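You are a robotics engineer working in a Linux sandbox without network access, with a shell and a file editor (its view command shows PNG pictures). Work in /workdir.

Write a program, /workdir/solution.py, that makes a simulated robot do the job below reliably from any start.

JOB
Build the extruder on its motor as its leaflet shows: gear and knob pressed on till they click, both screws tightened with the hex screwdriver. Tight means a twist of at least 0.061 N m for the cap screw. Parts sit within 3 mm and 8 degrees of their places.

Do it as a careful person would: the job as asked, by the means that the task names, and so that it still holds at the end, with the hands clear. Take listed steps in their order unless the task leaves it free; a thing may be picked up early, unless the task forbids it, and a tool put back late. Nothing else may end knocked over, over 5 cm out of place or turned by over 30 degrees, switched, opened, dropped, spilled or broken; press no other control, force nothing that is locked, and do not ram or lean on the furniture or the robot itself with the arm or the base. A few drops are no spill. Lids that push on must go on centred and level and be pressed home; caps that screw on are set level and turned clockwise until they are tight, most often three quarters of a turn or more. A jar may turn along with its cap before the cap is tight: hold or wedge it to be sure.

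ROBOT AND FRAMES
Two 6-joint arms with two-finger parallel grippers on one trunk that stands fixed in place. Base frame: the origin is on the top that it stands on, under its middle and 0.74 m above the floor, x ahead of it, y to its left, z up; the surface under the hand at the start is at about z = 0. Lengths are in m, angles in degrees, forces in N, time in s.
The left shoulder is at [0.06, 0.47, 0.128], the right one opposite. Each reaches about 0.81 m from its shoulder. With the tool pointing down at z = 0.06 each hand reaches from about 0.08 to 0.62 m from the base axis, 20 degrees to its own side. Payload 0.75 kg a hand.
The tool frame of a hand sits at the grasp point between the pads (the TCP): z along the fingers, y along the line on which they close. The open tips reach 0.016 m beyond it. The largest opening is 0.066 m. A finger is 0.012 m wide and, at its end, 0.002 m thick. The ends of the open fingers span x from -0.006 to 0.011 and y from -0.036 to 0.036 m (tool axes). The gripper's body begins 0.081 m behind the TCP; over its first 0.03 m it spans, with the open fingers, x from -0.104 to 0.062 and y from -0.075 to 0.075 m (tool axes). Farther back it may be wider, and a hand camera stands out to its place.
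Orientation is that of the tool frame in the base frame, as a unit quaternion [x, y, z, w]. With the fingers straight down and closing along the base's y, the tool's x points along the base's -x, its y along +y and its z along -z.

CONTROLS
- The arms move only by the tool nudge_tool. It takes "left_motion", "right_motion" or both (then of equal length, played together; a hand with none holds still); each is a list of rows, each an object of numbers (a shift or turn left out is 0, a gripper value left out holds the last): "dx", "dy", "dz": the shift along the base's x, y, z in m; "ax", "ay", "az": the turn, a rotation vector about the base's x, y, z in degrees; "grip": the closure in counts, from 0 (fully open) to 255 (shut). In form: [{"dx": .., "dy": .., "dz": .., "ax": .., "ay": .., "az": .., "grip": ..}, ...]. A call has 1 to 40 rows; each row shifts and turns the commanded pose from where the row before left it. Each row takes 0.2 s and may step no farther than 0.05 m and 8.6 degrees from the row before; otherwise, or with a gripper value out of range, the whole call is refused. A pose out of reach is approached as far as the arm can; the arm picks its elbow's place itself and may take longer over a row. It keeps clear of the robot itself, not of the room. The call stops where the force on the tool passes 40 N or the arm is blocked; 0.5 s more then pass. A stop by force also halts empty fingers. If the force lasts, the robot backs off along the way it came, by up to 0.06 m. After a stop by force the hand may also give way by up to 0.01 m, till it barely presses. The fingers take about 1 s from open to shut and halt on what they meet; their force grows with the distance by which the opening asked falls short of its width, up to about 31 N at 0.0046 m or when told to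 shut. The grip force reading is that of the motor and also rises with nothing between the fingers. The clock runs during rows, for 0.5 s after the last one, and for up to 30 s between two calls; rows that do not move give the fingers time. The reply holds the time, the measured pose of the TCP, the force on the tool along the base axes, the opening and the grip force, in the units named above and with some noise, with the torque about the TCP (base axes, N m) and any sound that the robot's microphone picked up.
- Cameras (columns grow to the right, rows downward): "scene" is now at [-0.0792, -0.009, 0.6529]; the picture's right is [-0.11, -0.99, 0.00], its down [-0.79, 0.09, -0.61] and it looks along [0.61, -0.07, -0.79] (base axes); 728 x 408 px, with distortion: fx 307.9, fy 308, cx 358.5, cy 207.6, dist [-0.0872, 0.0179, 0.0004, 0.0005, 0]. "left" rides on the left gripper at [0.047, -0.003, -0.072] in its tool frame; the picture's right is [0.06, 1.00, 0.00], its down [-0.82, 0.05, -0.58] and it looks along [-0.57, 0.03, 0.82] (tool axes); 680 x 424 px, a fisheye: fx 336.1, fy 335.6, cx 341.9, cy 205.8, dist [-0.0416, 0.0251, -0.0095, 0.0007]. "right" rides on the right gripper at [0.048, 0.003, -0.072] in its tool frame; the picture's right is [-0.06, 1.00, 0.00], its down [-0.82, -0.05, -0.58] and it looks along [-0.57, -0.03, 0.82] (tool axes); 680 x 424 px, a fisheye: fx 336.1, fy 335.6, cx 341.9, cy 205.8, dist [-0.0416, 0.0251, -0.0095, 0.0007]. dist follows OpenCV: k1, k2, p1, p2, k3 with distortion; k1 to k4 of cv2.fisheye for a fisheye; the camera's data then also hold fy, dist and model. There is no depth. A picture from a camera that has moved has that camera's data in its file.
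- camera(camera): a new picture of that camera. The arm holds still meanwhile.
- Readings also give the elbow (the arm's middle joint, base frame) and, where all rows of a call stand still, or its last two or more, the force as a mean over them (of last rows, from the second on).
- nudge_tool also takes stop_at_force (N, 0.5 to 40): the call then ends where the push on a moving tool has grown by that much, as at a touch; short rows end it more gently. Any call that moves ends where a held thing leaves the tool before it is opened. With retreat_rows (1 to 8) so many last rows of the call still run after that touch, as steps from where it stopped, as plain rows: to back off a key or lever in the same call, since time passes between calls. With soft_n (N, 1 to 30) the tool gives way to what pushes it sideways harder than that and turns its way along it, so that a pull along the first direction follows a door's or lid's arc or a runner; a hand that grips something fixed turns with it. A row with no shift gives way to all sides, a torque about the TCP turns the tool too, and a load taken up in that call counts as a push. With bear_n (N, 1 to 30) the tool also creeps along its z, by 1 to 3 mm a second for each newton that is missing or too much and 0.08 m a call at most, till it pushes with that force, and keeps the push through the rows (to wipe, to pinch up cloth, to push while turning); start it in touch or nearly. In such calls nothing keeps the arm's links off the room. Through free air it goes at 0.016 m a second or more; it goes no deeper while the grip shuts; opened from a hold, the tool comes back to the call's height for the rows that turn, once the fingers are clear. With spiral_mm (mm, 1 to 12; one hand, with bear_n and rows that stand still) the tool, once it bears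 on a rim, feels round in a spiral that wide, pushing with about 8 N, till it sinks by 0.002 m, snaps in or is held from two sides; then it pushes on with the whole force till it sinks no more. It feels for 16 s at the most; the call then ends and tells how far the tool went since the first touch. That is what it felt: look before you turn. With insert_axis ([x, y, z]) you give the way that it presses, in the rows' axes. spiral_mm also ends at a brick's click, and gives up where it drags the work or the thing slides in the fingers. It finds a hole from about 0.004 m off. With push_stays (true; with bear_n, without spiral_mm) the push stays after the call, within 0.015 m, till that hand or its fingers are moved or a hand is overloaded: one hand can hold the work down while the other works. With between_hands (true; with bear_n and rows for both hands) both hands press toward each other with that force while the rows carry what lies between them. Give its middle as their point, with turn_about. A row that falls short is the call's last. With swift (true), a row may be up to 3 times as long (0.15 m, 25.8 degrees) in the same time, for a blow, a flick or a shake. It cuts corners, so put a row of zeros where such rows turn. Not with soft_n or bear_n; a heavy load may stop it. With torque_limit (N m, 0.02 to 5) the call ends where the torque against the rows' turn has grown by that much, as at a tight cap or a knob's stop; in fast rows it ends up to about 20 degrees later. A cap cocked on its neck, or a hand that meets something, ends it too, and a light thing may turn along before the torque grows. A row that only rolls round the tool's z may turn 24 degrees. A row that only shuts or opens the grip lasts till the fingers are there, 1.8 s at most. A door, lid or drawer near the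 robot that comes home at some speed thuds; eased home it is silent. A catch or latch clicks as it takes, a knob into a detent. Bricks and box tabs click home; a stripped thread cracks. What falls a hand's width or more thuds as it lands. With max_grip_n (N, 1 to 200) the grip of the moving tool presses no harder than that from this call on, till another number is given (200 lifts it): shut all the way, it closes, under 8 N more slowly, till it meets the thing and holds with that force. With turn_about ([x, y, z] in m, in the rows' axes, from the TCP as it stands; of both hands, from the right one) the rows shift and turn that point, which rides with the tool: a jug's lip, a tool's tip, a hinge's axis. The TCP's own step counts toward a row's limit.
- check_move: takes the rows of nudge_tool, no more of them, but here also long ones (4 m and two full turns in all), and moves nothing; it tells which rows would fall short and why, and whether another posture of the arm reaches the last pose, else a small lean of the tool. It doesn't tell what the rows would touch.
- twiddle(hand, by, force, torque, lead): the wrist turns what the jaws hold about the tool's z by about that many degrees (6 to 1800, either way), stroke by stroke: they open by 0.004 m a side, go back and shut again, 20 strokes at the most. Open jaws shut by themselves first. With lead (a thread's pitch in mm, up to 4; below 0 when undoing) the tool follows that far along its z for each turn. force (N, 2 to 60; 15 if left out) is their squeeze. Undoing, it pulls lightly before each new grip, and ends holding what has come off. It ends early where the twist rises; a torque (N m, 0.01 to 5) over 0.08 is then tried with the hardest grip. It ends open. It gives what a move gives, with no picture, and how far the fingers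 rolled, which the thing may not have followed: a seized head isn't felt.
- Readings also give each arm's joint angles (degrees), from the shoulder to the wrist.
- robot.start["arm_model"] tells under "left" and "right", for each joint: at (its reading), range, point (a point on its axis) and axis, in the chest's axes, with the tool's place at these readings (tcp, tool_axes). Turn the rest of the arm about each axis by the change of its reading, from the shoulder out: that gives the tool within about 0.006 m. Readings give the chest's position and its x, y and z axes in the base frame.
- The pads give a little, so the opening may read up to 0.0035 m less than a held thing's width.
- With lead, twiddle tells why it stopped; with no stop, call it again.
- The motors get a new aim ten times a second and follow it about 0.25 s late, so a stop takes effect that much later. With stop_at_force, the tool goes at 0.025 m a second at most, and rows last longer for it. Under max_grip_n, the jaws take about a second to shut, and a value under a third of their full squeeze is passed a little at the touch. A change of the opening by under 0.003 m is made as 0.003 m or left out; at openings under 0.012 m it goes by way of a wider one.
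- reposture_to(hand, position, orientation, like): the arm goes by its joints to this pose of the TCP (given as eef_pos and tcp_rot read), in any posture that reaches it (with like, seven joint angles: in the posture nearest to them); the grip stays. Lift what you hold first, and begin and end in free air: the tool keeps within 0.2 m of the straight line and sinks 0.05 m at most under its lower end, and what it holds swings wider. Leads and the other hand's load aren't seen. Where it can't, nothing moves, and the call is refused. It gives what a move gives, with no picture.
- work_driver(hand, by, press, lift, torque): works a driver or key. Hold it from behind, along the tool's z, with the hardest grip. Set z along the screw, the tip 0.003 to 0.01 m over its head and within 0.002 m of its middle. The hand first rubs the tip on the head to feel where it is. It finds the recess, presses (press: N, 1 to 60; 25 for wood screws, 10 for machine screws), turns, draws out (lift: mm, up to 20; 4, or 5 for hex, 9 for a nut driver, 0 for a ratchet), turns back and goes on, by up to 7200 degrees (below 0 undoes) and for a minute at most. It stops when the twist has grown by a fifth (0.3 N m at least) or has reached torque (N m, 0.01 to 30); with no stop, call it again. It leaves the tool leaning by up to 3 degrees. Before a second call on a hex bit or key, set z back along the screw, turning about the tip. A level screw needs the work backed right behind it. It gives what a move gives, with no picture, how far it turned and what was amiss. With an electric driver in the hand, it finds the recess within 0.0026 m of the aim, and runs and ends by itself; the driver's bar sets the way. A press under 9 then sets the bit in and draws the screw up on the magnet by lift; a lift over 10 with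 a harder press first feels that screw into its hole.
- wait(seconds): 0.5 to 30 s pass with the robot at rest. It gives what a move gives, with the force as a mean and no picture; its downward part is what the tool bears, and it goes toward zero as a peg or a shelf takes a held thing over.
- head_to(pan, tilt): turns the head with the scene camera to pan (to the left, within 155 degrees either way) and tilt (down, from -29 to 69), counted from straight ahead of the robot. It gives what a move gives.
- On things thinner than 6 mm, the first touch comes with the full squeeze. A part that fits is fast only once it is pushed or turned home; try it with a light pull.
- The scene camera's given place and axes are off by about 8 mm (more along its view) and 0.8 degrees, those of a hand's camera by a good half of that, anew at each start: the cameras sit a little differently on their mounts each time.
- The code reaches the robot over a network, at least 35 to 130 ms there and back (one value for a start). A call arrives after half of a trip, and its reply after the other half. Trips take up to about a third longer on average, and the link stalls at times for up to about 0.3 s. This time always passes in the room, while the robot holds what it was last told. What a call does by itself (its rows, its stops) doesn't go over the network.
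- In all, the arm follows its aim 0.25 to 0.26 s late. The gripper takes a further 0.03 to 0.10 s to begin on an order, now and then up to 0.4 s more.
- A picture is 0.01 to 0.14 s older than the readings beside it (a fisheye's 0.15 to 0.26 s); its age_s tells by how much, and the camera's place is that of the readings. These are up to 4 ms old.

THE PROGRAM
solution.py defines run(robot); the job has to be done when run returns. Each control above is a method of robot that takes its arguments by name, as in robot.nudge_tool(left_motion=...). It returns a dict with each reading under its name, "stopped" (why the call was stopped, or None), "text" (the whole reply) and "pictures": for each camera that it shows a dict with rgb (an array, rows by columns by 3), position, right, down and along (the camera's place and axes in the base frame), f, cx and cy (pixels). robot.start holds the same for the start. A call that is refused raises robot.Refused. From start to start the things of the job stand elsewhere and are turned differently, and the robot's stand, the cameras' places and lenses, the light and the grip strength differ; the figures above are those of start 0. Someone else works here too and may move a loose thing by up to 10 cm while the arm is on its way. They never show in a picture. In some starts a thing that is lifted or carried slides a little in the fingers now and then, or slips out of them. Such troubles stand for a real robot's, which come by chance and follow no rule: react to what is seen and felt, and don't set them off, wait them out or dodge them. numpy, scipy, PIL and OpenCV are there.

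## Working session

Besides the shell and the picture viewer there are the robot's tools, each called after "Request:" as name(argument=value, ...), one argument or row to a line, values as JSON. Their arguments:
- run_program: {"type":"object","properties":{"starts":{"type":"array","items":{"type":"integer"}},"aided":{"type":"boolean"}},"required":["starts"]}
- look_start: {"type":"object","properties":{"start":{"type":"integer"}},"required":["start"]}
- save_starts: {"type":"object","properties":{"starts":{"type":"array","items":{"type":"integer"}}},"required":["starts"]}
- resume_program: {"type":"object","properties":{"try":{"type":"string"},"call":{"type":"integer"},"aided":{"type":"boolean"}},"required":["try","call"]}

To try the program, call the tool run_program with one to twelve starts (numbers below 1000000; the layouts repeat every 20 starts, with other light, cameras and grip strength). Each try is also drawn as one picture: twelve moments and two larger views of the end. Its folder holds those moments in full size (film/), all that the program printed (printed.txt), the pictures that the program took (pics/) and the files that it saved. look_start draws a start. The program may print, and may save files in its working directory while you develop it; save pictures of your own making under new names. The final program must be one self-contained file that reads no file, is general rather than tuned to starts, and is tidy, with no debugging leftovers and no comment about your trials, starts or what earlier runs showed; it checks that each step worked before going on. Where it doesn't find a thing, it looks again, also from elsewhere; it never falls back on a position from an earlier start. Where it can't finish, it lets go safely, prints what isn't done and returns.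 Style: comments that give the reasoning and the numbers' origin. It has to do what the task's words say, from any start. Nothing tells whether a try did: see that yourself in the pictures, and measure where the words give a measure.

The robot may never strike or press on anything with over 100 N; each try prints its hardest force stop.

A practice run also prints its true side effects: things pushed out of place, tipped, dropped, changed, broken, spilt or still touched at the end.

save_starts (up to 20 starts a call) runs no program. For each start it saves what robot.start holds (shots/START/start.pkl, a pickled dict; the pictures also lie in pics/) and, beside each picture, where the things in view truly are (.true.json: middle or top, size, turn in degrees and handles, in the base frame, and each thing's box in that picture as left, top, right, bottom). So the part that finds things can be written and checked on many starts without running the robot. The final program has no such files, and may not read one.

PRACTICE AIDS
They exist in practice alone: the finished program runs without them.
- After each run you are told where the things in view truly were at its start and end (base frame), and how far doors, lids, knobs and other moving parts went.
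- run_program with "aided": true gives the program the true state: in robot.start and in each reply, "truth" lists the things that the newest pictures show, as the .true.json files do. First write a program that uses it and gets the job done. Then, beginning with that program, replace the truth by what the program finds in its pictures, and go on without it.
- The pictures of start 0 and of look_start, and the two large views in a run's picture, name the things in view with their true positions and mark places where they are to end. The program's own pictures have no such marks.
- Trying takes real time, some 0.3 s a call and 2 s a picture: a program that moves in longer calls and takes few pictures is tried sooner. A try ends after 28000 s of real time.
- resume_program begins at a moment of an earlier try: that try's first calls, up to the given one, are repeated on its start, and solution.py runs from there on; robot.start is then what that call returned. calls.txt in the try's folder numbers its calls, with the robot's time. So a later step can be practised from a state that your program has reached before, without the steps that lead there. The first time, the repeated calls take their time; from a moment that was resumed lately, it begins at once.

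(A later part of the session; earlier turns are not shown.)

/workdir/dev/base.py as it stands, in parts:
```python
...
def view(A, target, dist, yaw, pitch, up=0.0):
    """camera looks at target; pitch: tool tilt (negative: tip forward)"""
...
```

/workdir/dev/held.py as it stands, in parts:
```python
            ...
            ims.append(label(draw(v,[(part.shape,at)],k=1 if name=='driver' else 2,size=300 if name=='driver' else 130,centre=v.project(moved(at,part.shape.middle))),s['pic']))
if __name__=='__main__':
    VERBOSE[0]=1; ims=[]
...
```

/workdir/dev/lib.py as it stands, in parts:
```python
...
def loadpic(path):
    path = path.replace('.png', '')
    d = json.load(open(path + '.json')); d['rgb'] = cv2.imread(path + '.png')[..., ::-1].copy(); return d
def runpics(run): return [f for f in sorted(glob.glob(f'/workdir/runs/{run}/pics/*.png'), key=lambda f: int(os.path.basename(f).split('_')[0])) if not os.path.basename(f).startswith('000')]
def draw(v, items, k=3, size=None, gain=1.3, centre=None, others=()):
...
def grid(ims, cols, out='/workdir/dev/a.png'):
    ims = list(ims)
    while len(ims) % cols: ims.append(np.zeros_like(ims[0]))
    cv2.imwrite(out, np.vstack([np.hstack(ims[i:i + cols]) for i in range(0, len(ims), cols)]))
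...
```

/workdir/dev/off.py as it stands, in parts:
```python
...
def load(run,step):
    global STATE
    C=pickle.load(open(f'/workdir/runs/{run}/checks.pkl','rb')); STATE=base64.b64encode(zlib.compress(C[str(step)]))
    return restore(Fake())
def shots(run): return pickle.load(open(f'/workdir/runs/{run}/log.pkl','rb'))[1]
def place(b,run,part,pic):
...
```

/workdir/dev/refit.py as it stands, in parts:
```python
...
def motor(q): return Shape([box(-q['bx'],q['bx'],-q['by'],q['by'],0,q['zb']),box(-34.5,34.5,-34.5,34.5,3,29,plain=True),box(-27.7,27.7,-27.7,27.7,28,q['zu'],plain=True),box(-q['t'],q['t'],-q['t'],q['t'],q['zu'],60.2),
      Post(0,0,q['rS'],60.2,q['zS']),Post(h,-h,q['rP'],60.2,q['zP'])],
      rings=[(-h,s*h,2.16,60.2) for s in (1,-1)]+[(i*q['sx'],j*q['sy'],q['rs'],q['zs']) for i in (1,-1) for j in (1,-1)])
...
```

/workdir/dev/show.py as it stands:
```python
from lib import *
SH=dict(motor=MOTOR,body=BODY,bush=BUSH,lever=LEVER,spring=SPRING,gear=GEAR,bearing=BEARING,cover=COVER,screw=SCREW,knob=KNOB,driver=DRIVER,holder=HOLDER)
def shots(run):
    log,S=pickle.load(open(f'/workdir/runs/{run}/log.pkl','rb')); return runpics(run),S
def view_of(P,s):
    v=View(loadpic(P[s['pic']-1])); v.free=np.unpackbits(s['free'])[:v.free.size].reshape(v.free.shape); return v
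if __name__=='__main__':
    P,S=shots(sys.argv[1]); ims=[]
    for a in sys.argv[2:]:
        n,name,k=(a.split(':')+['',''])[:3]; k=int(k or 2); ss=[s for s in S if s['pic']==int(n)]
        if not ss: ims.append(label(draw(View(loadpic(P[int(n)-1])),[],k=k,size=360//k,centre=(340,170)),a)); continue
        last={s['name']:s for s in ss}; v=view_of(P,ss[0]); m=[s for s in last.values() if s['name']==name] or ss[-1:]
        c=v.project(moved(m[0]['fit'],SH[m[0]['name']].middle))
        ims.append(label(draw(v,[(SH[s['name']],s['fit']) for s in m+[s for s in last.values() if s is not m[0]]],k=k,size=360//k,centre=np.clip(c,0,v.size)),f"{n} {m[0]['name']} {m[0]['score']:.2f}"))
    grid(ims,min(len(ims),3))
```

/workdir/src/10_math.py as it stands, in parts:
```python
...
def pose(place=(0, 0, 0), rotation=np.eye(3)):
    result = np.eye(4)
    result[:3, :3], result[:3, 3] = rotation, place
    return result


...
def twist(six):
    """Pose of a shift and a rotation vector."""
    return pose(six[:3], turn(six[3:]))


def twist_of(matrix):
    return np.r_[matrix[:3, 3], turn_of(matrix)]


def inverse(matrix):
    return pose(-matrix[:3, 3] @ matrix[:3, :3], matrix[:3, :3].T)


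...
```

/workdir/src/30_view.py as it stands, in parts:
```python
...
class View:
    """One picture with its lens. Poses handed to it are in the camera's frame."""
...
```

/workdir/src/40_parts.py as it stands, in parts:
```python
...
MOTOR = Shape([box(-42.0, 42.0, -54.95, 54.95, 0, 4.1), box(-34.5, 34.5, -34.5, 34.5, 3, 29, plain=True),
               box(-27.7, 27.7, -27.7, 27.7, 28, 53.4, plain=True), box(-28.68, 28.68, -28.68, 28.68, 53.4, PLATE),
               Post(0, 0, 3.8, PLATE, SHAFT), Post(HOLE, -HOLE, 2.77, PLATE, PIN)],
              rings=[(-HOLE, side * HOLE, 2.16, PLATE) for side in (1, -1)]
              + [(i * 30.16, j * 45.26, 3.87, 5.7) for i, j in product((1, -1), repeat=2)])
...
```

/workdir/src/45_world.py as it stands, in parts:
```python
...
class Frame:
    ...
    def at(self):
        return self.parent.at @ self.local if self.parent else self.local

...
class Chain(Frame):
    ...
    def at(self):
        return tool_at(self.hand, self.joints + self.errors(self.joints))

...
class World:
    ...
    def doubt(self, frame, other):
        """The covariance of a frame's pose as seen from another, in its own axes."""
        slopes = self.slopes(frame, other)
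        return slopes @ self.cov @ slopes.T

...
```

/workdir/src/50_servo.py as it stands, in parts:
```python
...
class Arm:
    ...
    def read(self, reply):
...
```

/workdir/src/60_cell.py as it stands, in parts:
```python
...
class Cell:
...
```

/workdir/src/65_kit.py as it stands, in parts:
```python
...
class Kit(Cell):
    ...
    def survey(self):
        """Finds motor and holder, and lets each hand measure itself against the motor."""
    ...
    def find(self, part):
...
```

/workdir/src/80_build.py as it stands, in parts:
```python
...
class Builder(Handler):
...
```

View /workdir/dev/a.png

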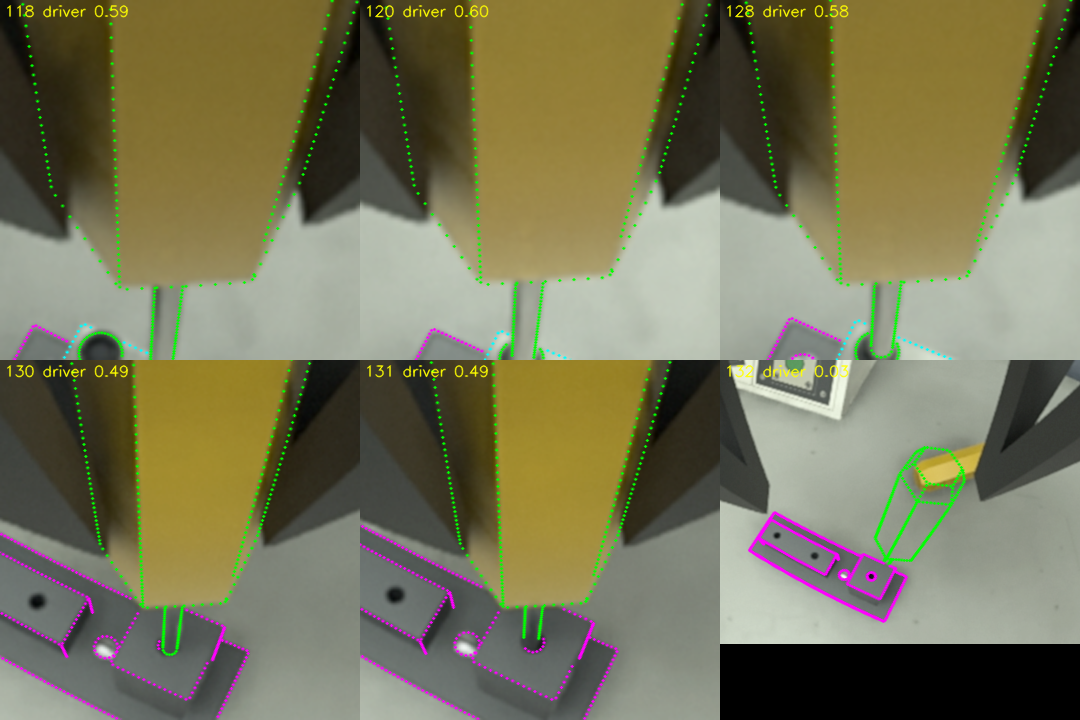

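```bash
cd /workdir; for s in 29 46; do echo == $s; sed 's/  */ /g' runs/035_start$s/log.txt | awk '/STEP 11/{f=1} /STEP 13/{f=0} f' | grep "see driver\|stroke\|SETBACK\|touched\|twist\|MEET\|STEP\|held\|feel" | sed -E 's/^\[ ?[0-9]+ t[0-9]+ (p[0-9]+)\]/\1/; s/(\.[0-9])[0-9]/\1/g' | awk '/feel/{gsub(/[][]/,""); F=F" "$5; next} /see driver/{gsub(/[][]/,""); S=$1" "$4" dz "$10; next} /stroke/{print S, "|", $0, "|", F; F=""; next} {print}' | cut -c1-150; done
```

```text
== 29
p109 STEP 11 tighten a screw
p114 held [ 0.1 0.0 -11.9 -0.1 0.5 -0.5] 23.4
p114 MEET 7.5 7.3 [270. 80. 60. 0. 0. -20.] -51.6 -50.2
p119 held [ 0.0 -0.0 -14.4 0.0 0.0 -0.0] 23.4
p121 touched [-0.1 -0.6 1.6] [ 0.8 -1.2 12.0]
p122 0.6 dz 1.3 | p122 stroke 0 miss 0 axis 0.6 bit [ 0.8 -0.5 -3.8] z -0.1 |  -1.8
p123 0.5 dz -0.1 | p123 stroke 1 miss 0 axis 2.2 bit [ 1.8 -1.8 -2.6] z -0.7 |  -2.3
p124 0.5 dz -0.1 | p124 stroke 2 miss 0 axis 0.7 bit [ 0.8 -0.5 -2.6 ] z -1.2 |  -2.3
p125 0.5 dz -1.5 | p125 stroke 3 miss 0 axis 1.4 bit [ 1.6 -1.3 -1.9] z -1.1 |  -1.1 -1.1 -1.2 -1.2 -1.3
p126 0.5 dz -1.3 | p126 stroke 4 miss 0 axis 1.3 bit [ 1.9 -0.8 -2.3] z -1.5 |  -0.2 -1.9
p127 0.5 dz -5.3 | p127 stroke 5 miss 1 axis 3.7 bit [-1.2 3.2 1.3] z -1.5 |  1.4 1.7 1.6 1.6 1.5 1.4
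p128 0.5 dz -5.1 | p128 stroke 6 miss 2 axis 2.3 bit [-2. -0.0 4.0] z -1.6 |  4.3 4.2 4.2 4.1 4.2 4.0
p129 0.5 dz -5.1 | p129 stroke 7 miss 3 axis 1.4 bit [-2.4 -2.5 3.4] z -1.6 |  3.9 3.8 3.9 3.9 3.8 3.4
p130 0.5 dz -4.8 | p130 stroke 8 miss 4 axis 2.4 bit [-1.6 -3.3 2.4 ] z -1.6 |  3.5 3.4 3.4 2.4
p131 0.5 dz -4.6 | p131 stroke 9 miss 5 axis 3.9 bit [-0.6 -4.3 0.3] z -1.6 |  3.2 3.0 0.3
p132 twist -99.9 0.0 False [-1.0 -2.0 0.4]
p132 twist -95.9 0.1 True [-1.2 -2.1 0.5]
p132 SETBACK tighten a screw the screw binds before its head is down
p134 touched [ 0.8 -0.7 5.4] [ 1.2 -2.4 16.4]
p135 twist -30.4 0.0 False [ 1.3 -1.9 -6.3]
p135 twist -26.6 0.2 True [ 1.6 -2.3 -6.4 ]
p135 0.5 dz 0.9 | p135 stroke 0 miss 0 axis 4.9 bit [ 1.7 -1.9 -5.2] z -2.8 |  3.1 2.9 0.1 -4.1
p135 STEP 12 tighten a screw
p135 MEET 7.8 14.3 [170. 160. 100. 0. 0. -20.] -50.0 -50.2
p149 held [ 0.0 0.1 -11.9 -0.1 0.5 -0.4] 23.4
p149 MEET 7.5 7.5 [270. 80. 60. 0. 0. 40.] -51.4 -50.2
p154 held [ 0.1 -0.0 -14.4 0.4 -0.0 0.0] 23.4
p156 touched [-0.0 -0.3 1.3] [ 1.3 -2.1 13.2]
p157 0.5 dz 1.2 | p157 stroke 0 miss 0 axis 1.4 bit [ 2.3 0.9 -3.8] z -0.2 |  -1.4
p158 0.5 dz 1.4 | p158 stroke 1 miss 1 axis 0.6 bit [ 0.2 0.0 -1.1] z -0.2 |  -0.6 -0.7 -0.7 -0.8 -0.8 -0.9
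p159 0.5 dz 1.4 | p159 stroke 2 miss 1 axis 0.3 bit [ 0.1 0.7 -3.0] z -1.6 |  -3.9
p160 0.5 dz 1.5 | p160 stroke 3 miss 1 axis 0.1 bit [-0.0 0.3 -3.0] z -2.7 |  -3.2
p161 0.5 dz -2.5 | p161 stroke 4 miss 2 axis 2.8 bit [-1.2 0.7 0.6 ] z -2.7 |  1.0 0.9 1.1 1.0 0.7 0.6
p162 0.5 dz -2.3 | p162 stroke 5 miss 3 axis 1.8 bit [-1.5 0.5 0.5] z -2.7 |  0.7 0.7 0.6 0.6 0.6 0.5
p163 0.5 dz -2.3 | p163 stroke 6 miss 4 axis 1.1 bit [-0.2 -0.3 3.3 ] z -2.8 |  3.6 3.5 3.6 3.5 3.5 3.4
p164 0.5 dz -2.2 | p164 stroke 7 miss 5 axis 0.8 bit [-1.3 -0.1 1.8] z -2.8 |  2.0 2.0 2.0 1.9 1.9 1.8
p165 0.5 dz -2.1 | p165 stroke 8 miss 6 axis 0.7 bit [-1.6 -0.1 2.7 ] z -2.9 |  3.0 3.0 2.9 2.9 2.8 2.7
p166 0.5 dz -2.1 | p166 stroke 9 miss 7 axis 0.7 bit [-0.5 -2.0 -0.6] z -2.9 |  -0.3 -0.3 -0.3 -0.4 -0.5 -0.5
p167 0.5 dz -1.8 | p167 stroke 10 miss 8 axis 0.5 bit [-1.2 -3.1 2.3 ] z -2.9 |  2.1 2.1 2.3
p168 0.4 dz -1.7 | p168 stroke 11 miss 9 axis 1.9 bit [ 0.5 -1.7 1.7] z -3.0 |  2.1 2.0 1.9 1.8 1.7 1.7
p169 twist -94.3 0.0 False [-0.0 -0.7 -1.3]
p169 twist -89.6 0.1 True [-0.1 -0.7 -1.3]
p169 0.5 dz -1.6 | p169 stroke 12 miss 9 axis 3.3 bit [ 0.0 -1.1 -1.2] z -3.1 |  1.5 1.7 -1.1
== 46
p102 STEP 11 tighten a screw
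p107 held [ -0.2 -0.0 -14.5 -0.3 -0.1 -0.0] 23.1
p109 touched [ 0.6 0.0 -0.4] [ 1.6 3.1 11.7]
p110 0.5 dz 1.1 | p110 stroke 0 miss 0 axis 0.8 bit [-0.0 -0.1 -3.9] z -0.3 |  -1.7
p111 0.5 dz 1.0 | p111 stroke 1 miss 0 axis 0.6 bit [ 0.2 0.5 -3.3] z -1.6 |  -3.7
p112 0.5 dz 1.1 | p112 stroke 2 miss 0 axis 0.7 bit [ 0.1 0.7 -2.9] z -2.6 |  -3.1
p113 0.5 dz 1.0 | p113 stroke 3 miss 0 axis 1.1 bit [ 0.4 1. -2.7] z -3.4 |  -0.0 -2.9
p114 0.5 dz 1.0 | p114 stroke 4 miss 0 axis 1.1 bit [ 0.6 1.1 -2.5] z -4.2 |  -0.8 -2.7
p115 0.5 dz 1.0 | p115 stroke 5 miss 1 axis 1.4 bit [-1.3 0.0 -0.0] z -4.2 |  0.5 0.4 0.4 0.3 -0.0 -0.0
p116 0.5 dz 0.9 | p116 stroke 6 miss 2 axis 1.7 bit [-1.6 -0.3 0.0] z -4.2 |  0.2 0.1 0.2 0.1 0.1 0.0
p117 0.5 dz 0.9 | p117 stroke 7 miss 3 axis 1.6 bit [-0.1 -1.8 -1.3] z -4.3 |  -0.1 -1.1 -1.1 -1.1 -1.2 -1.2
p118 0.5 dz 1.0 | p118 stroke 8 miss 4 axis 1.5 bit [-1.4 -1.6 -0.2] z -4.3 |  -0.3 -0.2 -0.3 -0.2 -0.3 -0.3
p119 0.5 dz 1.0 | p119 stroke 9 miss 5 axis 1.5 bit [-1.7 -0.9 -0.2] z -4.3 |  -0.3 -0.2 -0.2 -0.2 -0.2 -0.2
p120 0.5 dz 0.9 | p120 stroke 10 miss 6 axis 1.5 bit [-1.7 -1.8 -0.1] z -4.4 |  -0.1 -0.0 -0.0 -0.1 -0.0 -0.0
p121 0.5 dz 1.0 | p121 stroke 11 miss 7 axis 1.5 bit [-2.1 -0.9 -0.1 ] z -4.4 |  -0.1 -0.2 -0.2 -0.1 -0.1 -0.2
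p122 0.5 dz 1.0 | p122 stroke 12 miss 8 axis 1.5 bit [-0.7 -0.4 -0.1] z -4.5 |  -0.1 -0.1 -0.1 -0.1 -0.1 -0.1
p123 0.5 dz 1.1 | p123 stroke 13 miss 9 axis 1.0 bit [-1.5 -1.1 -0.1] z -4.5 |  -0.2 -0.2 -0.1 -0.2 -0.2 -0.1
p124 0.5 dz 1.0 | p124 stroke 14 miss 10 axis 0.9 bit [-0.8 0.3 0.1] z -4.5 |  -0.2 -0.0 0.0 0.0 0.1 0.1
p127 SETBACK tighten a screw the bit does not find the recess
p132 held [ 0.0 -0.0 -14.5 0.6 -0.2 0.0] 23.1
p134 touched [ 0.1 0.7 -1.2] [ 1.6 3.3 12.6]
p135 twist -94.8 0.0 False [ 0.5 0.3 -3.0]
p135 twist -89.8 0.0 False [ 0.5 0.5 -3.0]
p135 twist -85.8 0.1 True [ 0.6 0.7 -2.6]
p135 0.5 dz 0.8 | p135 stroke 0 miss 0 axis 0.9 bit [ 0.8 1.1 -2.5] z -4.7 |  -0.8 -1.1 -3.
p135 STEP 12 tighten a screw
p143 held [ 0.0 0.1 -11.9 -0.1 0.2 -0.4] 23.1
p143 MEET 7.5 8.4 [170. 160. 100. 0. 0. 40.] -51.4 -50.0
p148 held [ 0.3 0.0 -14.4 0.1 0.0 0.0] 23.1
p150 touched [ 0.5 -0.6 2.1] [ 1.6 -3.3 14.1]
p151 0.5 dz 1.2 | p151 stroke 0 miss 0 axis 0.2 bit [ 0.5 -0.3 -3.3] z -0.6 |  -2.8
p152 0.5 dz 1.4 | p152 stroke 1 miss 0 axis 0.2 bit [ 0.2 0.3 -3.1] z -1.6 |  -3.1
p153 0.5 dz 1.5 | p153 stroke 2 miss 0 axis 0.2 bit [ 0.2 0.3 -2.8 ] z -2.6 |  -2.8
p154 0.5 dz 1.5 | p154 stroke 3 miss 0 axis 0.1 bit [ 0.9 0.0 -2.7] z -3.2 |  0.1 0.1 0.0 -2.7
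p155 0.5 dz 1.6 | p155 stroke 4 miss 0 axis 0.1 bit [ 0.5 0.5 -2.7] z -3.9 |  0.2 -2.5
p156 twist 164.8 0.1 False [ 0.5 0.3 -3.2]
p156 0.5 dz 1.6 | p156 stroke 5 miss 0 axis 0.3 bit [ 0.5 0.5 -2.6 ] z -4.5 |  -2.6
p157 twist -131.2 -0.0 False [ 0.7 -0.1 -2.6]
p157 twist -126.2 0.0 False [ 0.6 -0.2 -2.6]
p157 twist -121.5 0.1 True [ 0.7 -0.2 -2.6]
p157 0.5 dz 1.6 | p157 stroke 6 miss 0 axis 0.1 bit [ 0.6 -0.2 -2.5] z -4.7 |  -2.7
```

```bash
cd /workdir; sed 's/  */ /g' runs/035_start46/log.txt | awk '/p113\]/{f=1} /p119\]/{f=0} f' | sed -E 's/^\[ ?[0-9]+ t[0-9]+ (p[0-9]+)\]/\1/' | cut -c1-120 | grep -v "see lever\|see body"; cd dev; python3 show.py 035_start46 113:screw:6 115:screw:6 116:screw:6 119:screw:6 122:screw:6 135:screw:6
```

```text
p113 see driver 0.57 313 m 0.30 [ 1.47 0.78 1.04 0.32 -0.52 0.05] 0.4s
p113 see motor 0.77 206 m 0.00 [ 0.35 0.2 0.16 0.2 -0.17 -0.03] 0.0s
p113 see cover 0.78 157 m 0.00 [ 0.2 0.09 0.8 0. 0.07 -0.01] 0.0s
p113 see screw 0.00 0 m 0.00 [-1.68 -0.59 -6.9 -0.01 -0.15 -0.01] 0.0s
p113 landed 4 [-0.11 0.45 0.31] lead [ 0.11 0. -0.1 -0.05 0.19 0. ]
p113 feel [-0.33 -0.17 -0.02] 0.05 11.80
p113 feel [ 1. 0.29 -2.94] 0.00 2.20
p113 stroke 3 miss 0 axis 1.12 bit [ 0.44 1. -2.78] z -3.49
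p114 see driver 0.56 311 m 0.30 [ 0.68 0.28 1.05 0.08 -0.13 0.03] 0.4s
p114 see motor 0.77 207 m 0.00 [ 0.22 0.25 -0.06 0.24 -0.04 -0.01] 0.0s
p114 see cover 0.78 165 m 0.00 [ 0.04 0.14 0.19 -0.03 0. -0.05] 0.0s
p114 see screw 0.00 0 m 0.00 [-1.62 -0.51 -6.6 -0.06 -0.17 -0.01] 0.0s
p114 landed 6 [0.64 0.69 0.99] lead [ 0.07 0. -0.06 -0.02 0.22 0. ]
p114 feel [ 1.16 0.29 -0.81] -0.04 8.10
p114 feel [ 1.02 0.12 -2.74] 0.03 9.00
p114 stroke 4 miss 0 axis 1.13 bit [ 0.62 1.11 -2.54] z -4.21
p115 see driver 0.56 312 m 0.30 [ 1.07 0.6 1.04 0.26 -0.34 0.03] 0.4s
p115 see motor 0.77 205 m 0.00 [-0.03 0.2 0.2 0.23 -0.1 -0.04] 0.0s
p115 see cover 0.80 157 m 0.00 [ 0.13 0.12 0.59 -0.03 0.04 -0.01] 0.0s
p115 see screw 0.00 0 m 0.00 [-1.14 -0.23 -5.88 -0.18 0.04 -0.01] 0.0s
p115 landed 4 [-0.15 -0.48 0.5 ] lead [0.07 0. 0.05 0.06 0.15 0. ]
p115 feel [-0.15 -0.58 0.5 ] 0.00 7.80
p115 feel [-0.38 -0.49 0.41] 0.00 9.70
p115 feel [-0.57 -0.21 0.44] 0.01 6.90
p115 feel [-0.8 -0.32 0.32] 0.03 9.70
p115 feel [-0.94 -0.18 -0.07] 0.04 12.80
p115 feel [-1.09 -0.18 -0.06] -0.01 3.90
p115 stroke 5 miss 1 axis 1.47 bit [-1.31 0.02 -0.06] z -4.21
p116 see driver 0.59 314 m 0.30 [ 0.76 0.5 0.99 0.19 -0.16 -0.01] 0.4s
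p116 see motor 0.76 200 m 0.00 [ 0.28 0.21 0.28 0.26 -0.15 -0.08] 0.0s
p116 see cover 0.79 149 m 0.00 [ 0.07 0.13 0.64 -0.03 0.03 -0.04] 0.0s
p116 see screw 0.00 0 m 0.00 [-0.76 -0.08 -4.43 -0.21 0.07 -0.01] 0.0s
p116 landed 1 [-0.3 -0.37 0.23] lead [0.07 0. 0.05 0.06 0.15 0. ]
p116 feel [-0.2 -0.37 0.23] -0.05 9.40
p116 feel [-0.14 -0.44 0.13] 0.01 12.30
p116 feel [-0.5 -0.27 0.24] -0.01 5.00
p116 feel [-0.46 -0.32 0.14] 0.02 6.30
p116 feel [-0.83 -0.46 0.14] 0.01 6.10
p116 feel [-1.22 -0.4 0.06] 0.05 6.00
p116 stroke 6 miss 2 axis 1.72 bit [-1.62 -0.38 0.04] z -4.21
p117 see driver 0.56 311 m 0.30 [0.22 0.1 0.99 0. 0.1 0.02] 0.4s
p117 see motor 0.77 201 m 0.00 [ 0.16 0.32 0.3 0.22 -0.09 0. ] 0.0s
p117 see cover 0.78 157 m 0.00 [-0.01 0.12 0.5 -0.01 0.02 -0.03] 0.0s
p117 see screw 0.88 32 m 0.00 [-0.34 0.07 -2.55 -0.21 0.09 -0.01] 0.0s
p117 landed 4 [-0.08 0.43 0.86] lead [0. 0. 0.02 0.07 0.17 0. ]
p117 feel [ 0.12 0.4 -0.14] 0.00 15.40
p117 feel [ 1.79 0.03 -1.12] 0.04 12.00
p117 feel [ 1.77 -0.57 -1.12] 0.04 10.10
p117 feel [ 1.47 -0.92 -1.12] 0.01 6.40
p117 feel [ 1.06 -1.34 -1.23] 0.02 12.30
p117 feel [ 0.45 -1.85 -1.25] 0.02 9.70
p117 stroke 7 miss 3 axis 1.64 bit [-0.18 -1.84 -1.35] z -4.35
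p118 see driver 0.57 314 m 0.29 [ 0.24 0.16 1.02 0.02 0.08 -0.01] 0.5s
p118 see motor 0.78 208 m 0.00 [ 0.1 0.03 0.11 0.12 -0.05 -0.07] 0.0s
p118 see cover 0.78 159 m 0.00 [ 0.07 0.11 0.88 -0.02 0.01 0.03] 0.0s
p118 see screw 0.00 0 m 0.00 [-1.01 -0.25 -5.51 -0.13 0.08 -0.01] 0.0s
p118 landed 3 [0.22 0.26 2.08] lead [0.05 0. 0.05 0.08 0.06 0. ]
p118 feel [-0. 0.19 -0.3 ] 0.01 13.80
p118 feel [ 0.09 0.03 -0.29] 0.07 6.40
p118 feel [-0.2 -0.93 -0.31] 0.06 10.40
p118 feel [-0.19 -1.16 -0.2 ] 0.00 7.20
p118 feel [-0.59 -1.37 -0.31] 0.03 10.50
p118 feel [-1.19 -1.61 -0.32] 0.03 11.40
p118 stroke 8 miss 4 axis 1.57 bit [-1.47 -1.63 -0.24] z -4.35
```

View /workdir/dev/a.png

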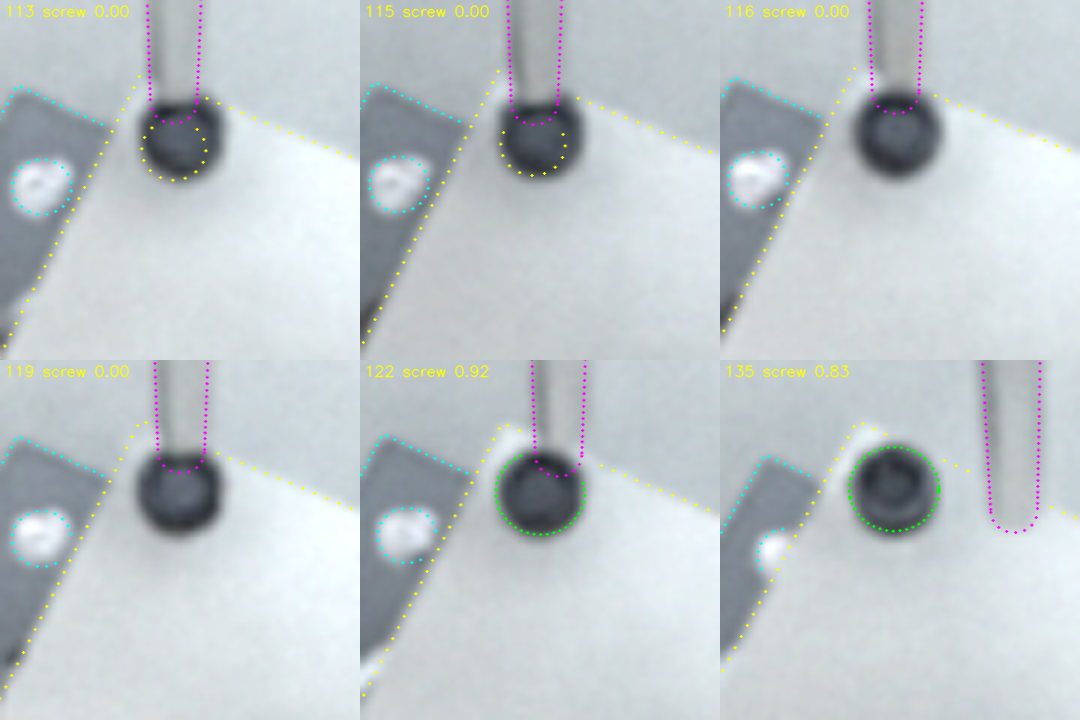

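```bash
cd /workdir/dev; cat > cal.py <<'E'
# offline replay of the survey: cal.py RUN...
from lib import *
class R:
    class Refused(Exception): pass
def replay(run):
    log,S=pickle.load(open(f'/workdir/runs/{run}/log.pkl','rb')); P=runpics(run)
    st=pickle.loads(pickle.load(open(f'/workdir/runs/{run}/checks.pkl','rb'))['0'])
    r=R(); r.start=st['start']; b=Builder(r); shots=[]; n=0
    for i,(name,kw,rep) in enumerate(log):
        if name=='camera':
            shots.append((kw['camera'],log[i-1][2],P[n])); n+=1
            if n==9: break
    def look_down():
        b.scene=View(loadpic(shots[0][2]),b.eye); b.head.local=b.scene.told
    b.look_down=look_down; b.map_obstacles=lambda:None
    todo={h:[s for s in shots[1:] if s[0]==h] for h in('left','right')}
    def viewpoint(point,d,yaw,lean,arms):
        a=arms[0]
        if not todo[a.hand]: return None
        _,rep,p=todo[a.hand].pop(0); a.read(rep); a.picture=lambda:View(loadpic(p),a.camera); return a
    b.viewpoint=viewpoint; out=[]
    def search(view,thing,*a,**k):
        fit=Cell.search(b,view,thing,*a,**k)
        if view.fisheye: out.append(f'{fit.score:.2f}')
        return fit
    b.search=search; mf=b.measure_fingers
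    b.measure_fingers=lambda *a:(out.append('|'),mf(*a))[1]
    t=time.process_time()
    try: b.survey()
    except Setback as e: out.append(str(e))
    print(run,' '.join(out),twist_of(b.motor.at)[[0,1,5]].round(1),f'{time.process_time()-t:.0f}s'); return b
if __name__=='__main__':
    for run in sys.argv[1:]:
        b=replay(run)
        for a in b.arms: print('     ',a.hand,a.chain.local)
E
python3 cal.py 035_start27 033_start27 033_start21 035_start46 033_start30
```

```text
035_start27 | 0.55 | 0.80 | 0.50 | 0.76 | 0.57 | 0.50 | 0.47 | 0.34 [323.7 -84.5  -1.6] 18s
      right [ 0.3   0.46 -1.28  2.65  2.14 -1.6  -0.07]
      left [-3.42  0.46  0.2   6.16 -0.24 -0.63 -0.06]
033_start27 | 0.57 | 0.73 | 0.71 | 0.76 | 0.68 | 0.73 | 0.75 | 0.71 [339.9 -74.5   0.2] 19s
      right [ 0.28  0.05 -0.08  1.31 -1.26 -3.58 -0.02]
      left [-1.79  0.59 -0.16  6.26  0.26 -0.94  0.02]
033_start21 | 0.57 | 0.50 | 0.61 | 0.37 | 0.69 | 0.70 | 0.77 | 0.80 [340.4 -75.3   0.9] 19s
      right [ 0.8  -0.04 -0.09  0.62 -2.22  1.96  0.04]
      left [ 1.94  0.25 -0.35 -2.65  0.4   1.71  0.04]
035_start46 | 0.61 | 0.63 | 0.70 | 0.71 | 0.61 | 0.72 | 0.78 | 0.70 [298.8  21.    0.4] 18s
      right [-0.01 -0.14 -0.21  0.42 -2.27  0.79  0.05]
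      left [ 0.66 -0.21  0.19 -0.45 -1.49 -1.44  0.03]
033_start30 | 0.56 | 0.55 | 0.24 | 0.44 | 0.56 | 0.47 | 0.61 | 0.40 [ 346.8 -108.7    1.8] 19s
      right [-4.06  0.98 -1.46  1.09  3.51 -4.37 -0.05]
      left [ 0.36  0.58  0.54 -1.19 -4.35  1.87  0.05]
```

```bash
cd /workdir/dev; cat > cal2.py <<'E'
from cal import *
rng=np.random.default_rng(0)
orig=Cell.search
def probe(self,view,thing,*a,**k):
    fit=orig(self,view,thing,*a,**k)
    if view.fisheye and thing is self.motor and fit.score<0.66 and not DONE:
        exp=inverse(view.camera.at)@thing.at; D=self.world.doubt(thing,view.camera)+0.04*np.eye(6); prior=np.linalg.inv(D)
        mid=np.array([0,0,35.]); res=[]
        for i in range(60):
            st=fit.at@pose(mid)@twist(np.r_[rng.normal(0,3,3),rng.normal(0,3,3)])@pose(-mid)
            f=view.find(MOTOR,[st],prior,10); res.append((f.score,f))
        res.sort(key=lambda r:-r[0]); f=res[0][1]; d=twist_of(inverse(exp)@f.at)
        print('  first',round(fit.score,2),'best',[round(r[0],2) for r in res[:10]],'\n   from first',twist_of(inverse(fit.at@pose(mid))@f.at@pose(mid)),'\n   from exp',twist_of(inverse(exp@pose(mid))@f.at@pose(mid)),'chi',round(d@prior@d,1),'sd',np.sqrt(np.diag(D)))
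        IMS.append(draw(view,[(MOTOR,fit.at)],k=2,size=180)); IMS.append(draw(view,[(MOTOR,f.at)],k=2,size=180))
        return f
    return fit
Cell.search=probe; IMS=[]; DONE=0
for run in sys.argv[1:]: replay(run)
grid(IMS[:6],3)
E
python3 cal2.py 035_start27 033_start21 033_start30
```

```text
  first 0.55 best [0.73, 0.73, 0.73, 0.73, 0.73, 0.73, 0.73, 0.73, 0.73, 0.73] 
   from first [ 2.3  -0.43 -1.06  0.2   2.58 -0.98] 
   from exp [-16.66  -6.92   4.46  -3.47   5.38   0.86] chi 10.9 sd [20.73 19.26 10.33  2.23  2.13  4.02]
035_start27 | 0.73 | 0.82 | 0.73 | 0.77 | 0.66 | 0.76 | 0.71 | 0.72 [340.7 -75.8  -0.1] 28s
  first 0.57 best [0.72, 0.72, 0.72, 0.72, 0.72, 0.72, 0.72, 0.72, 0.72, 0.72] 
   from first [ 1.48  1.29  3.73 -1.29  2.93 -0.05] 
   from exp [ 0.41 14.81  2.49 -0.41 -0.16  0.92] chi 1.7 sd [20.88 19.2  10.45  2.23  2.12  4.03]
033_start21 | 0.72 | 0.81 | 0.74 | 0.80 | 0.70 | 0.71 | 0.77 | 0.80 [344.8 -78.7   0.3] 29s
  first 0.56 best [0.74, 0.74, 0.74, 0.74, 0.74, 0.74, 0.74, 0.74, 0.73, 0.73] 
   from first [ 0.99  3.42  4.13 -5.65  1.91 -0.57] 
   from exp [-20.6  -11.33   2.21  -1.48   2.03   2.05] chi 2.2 sd [20.64 19.26 10.34  2.23  2.13  4.02]
033_start30 | 0.74 | 0.77 | 0.69 | 0.77 | 0.69 | 0.72 | 0.77 | 0.76 [341.8 -78.6   0.1] 27s
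```

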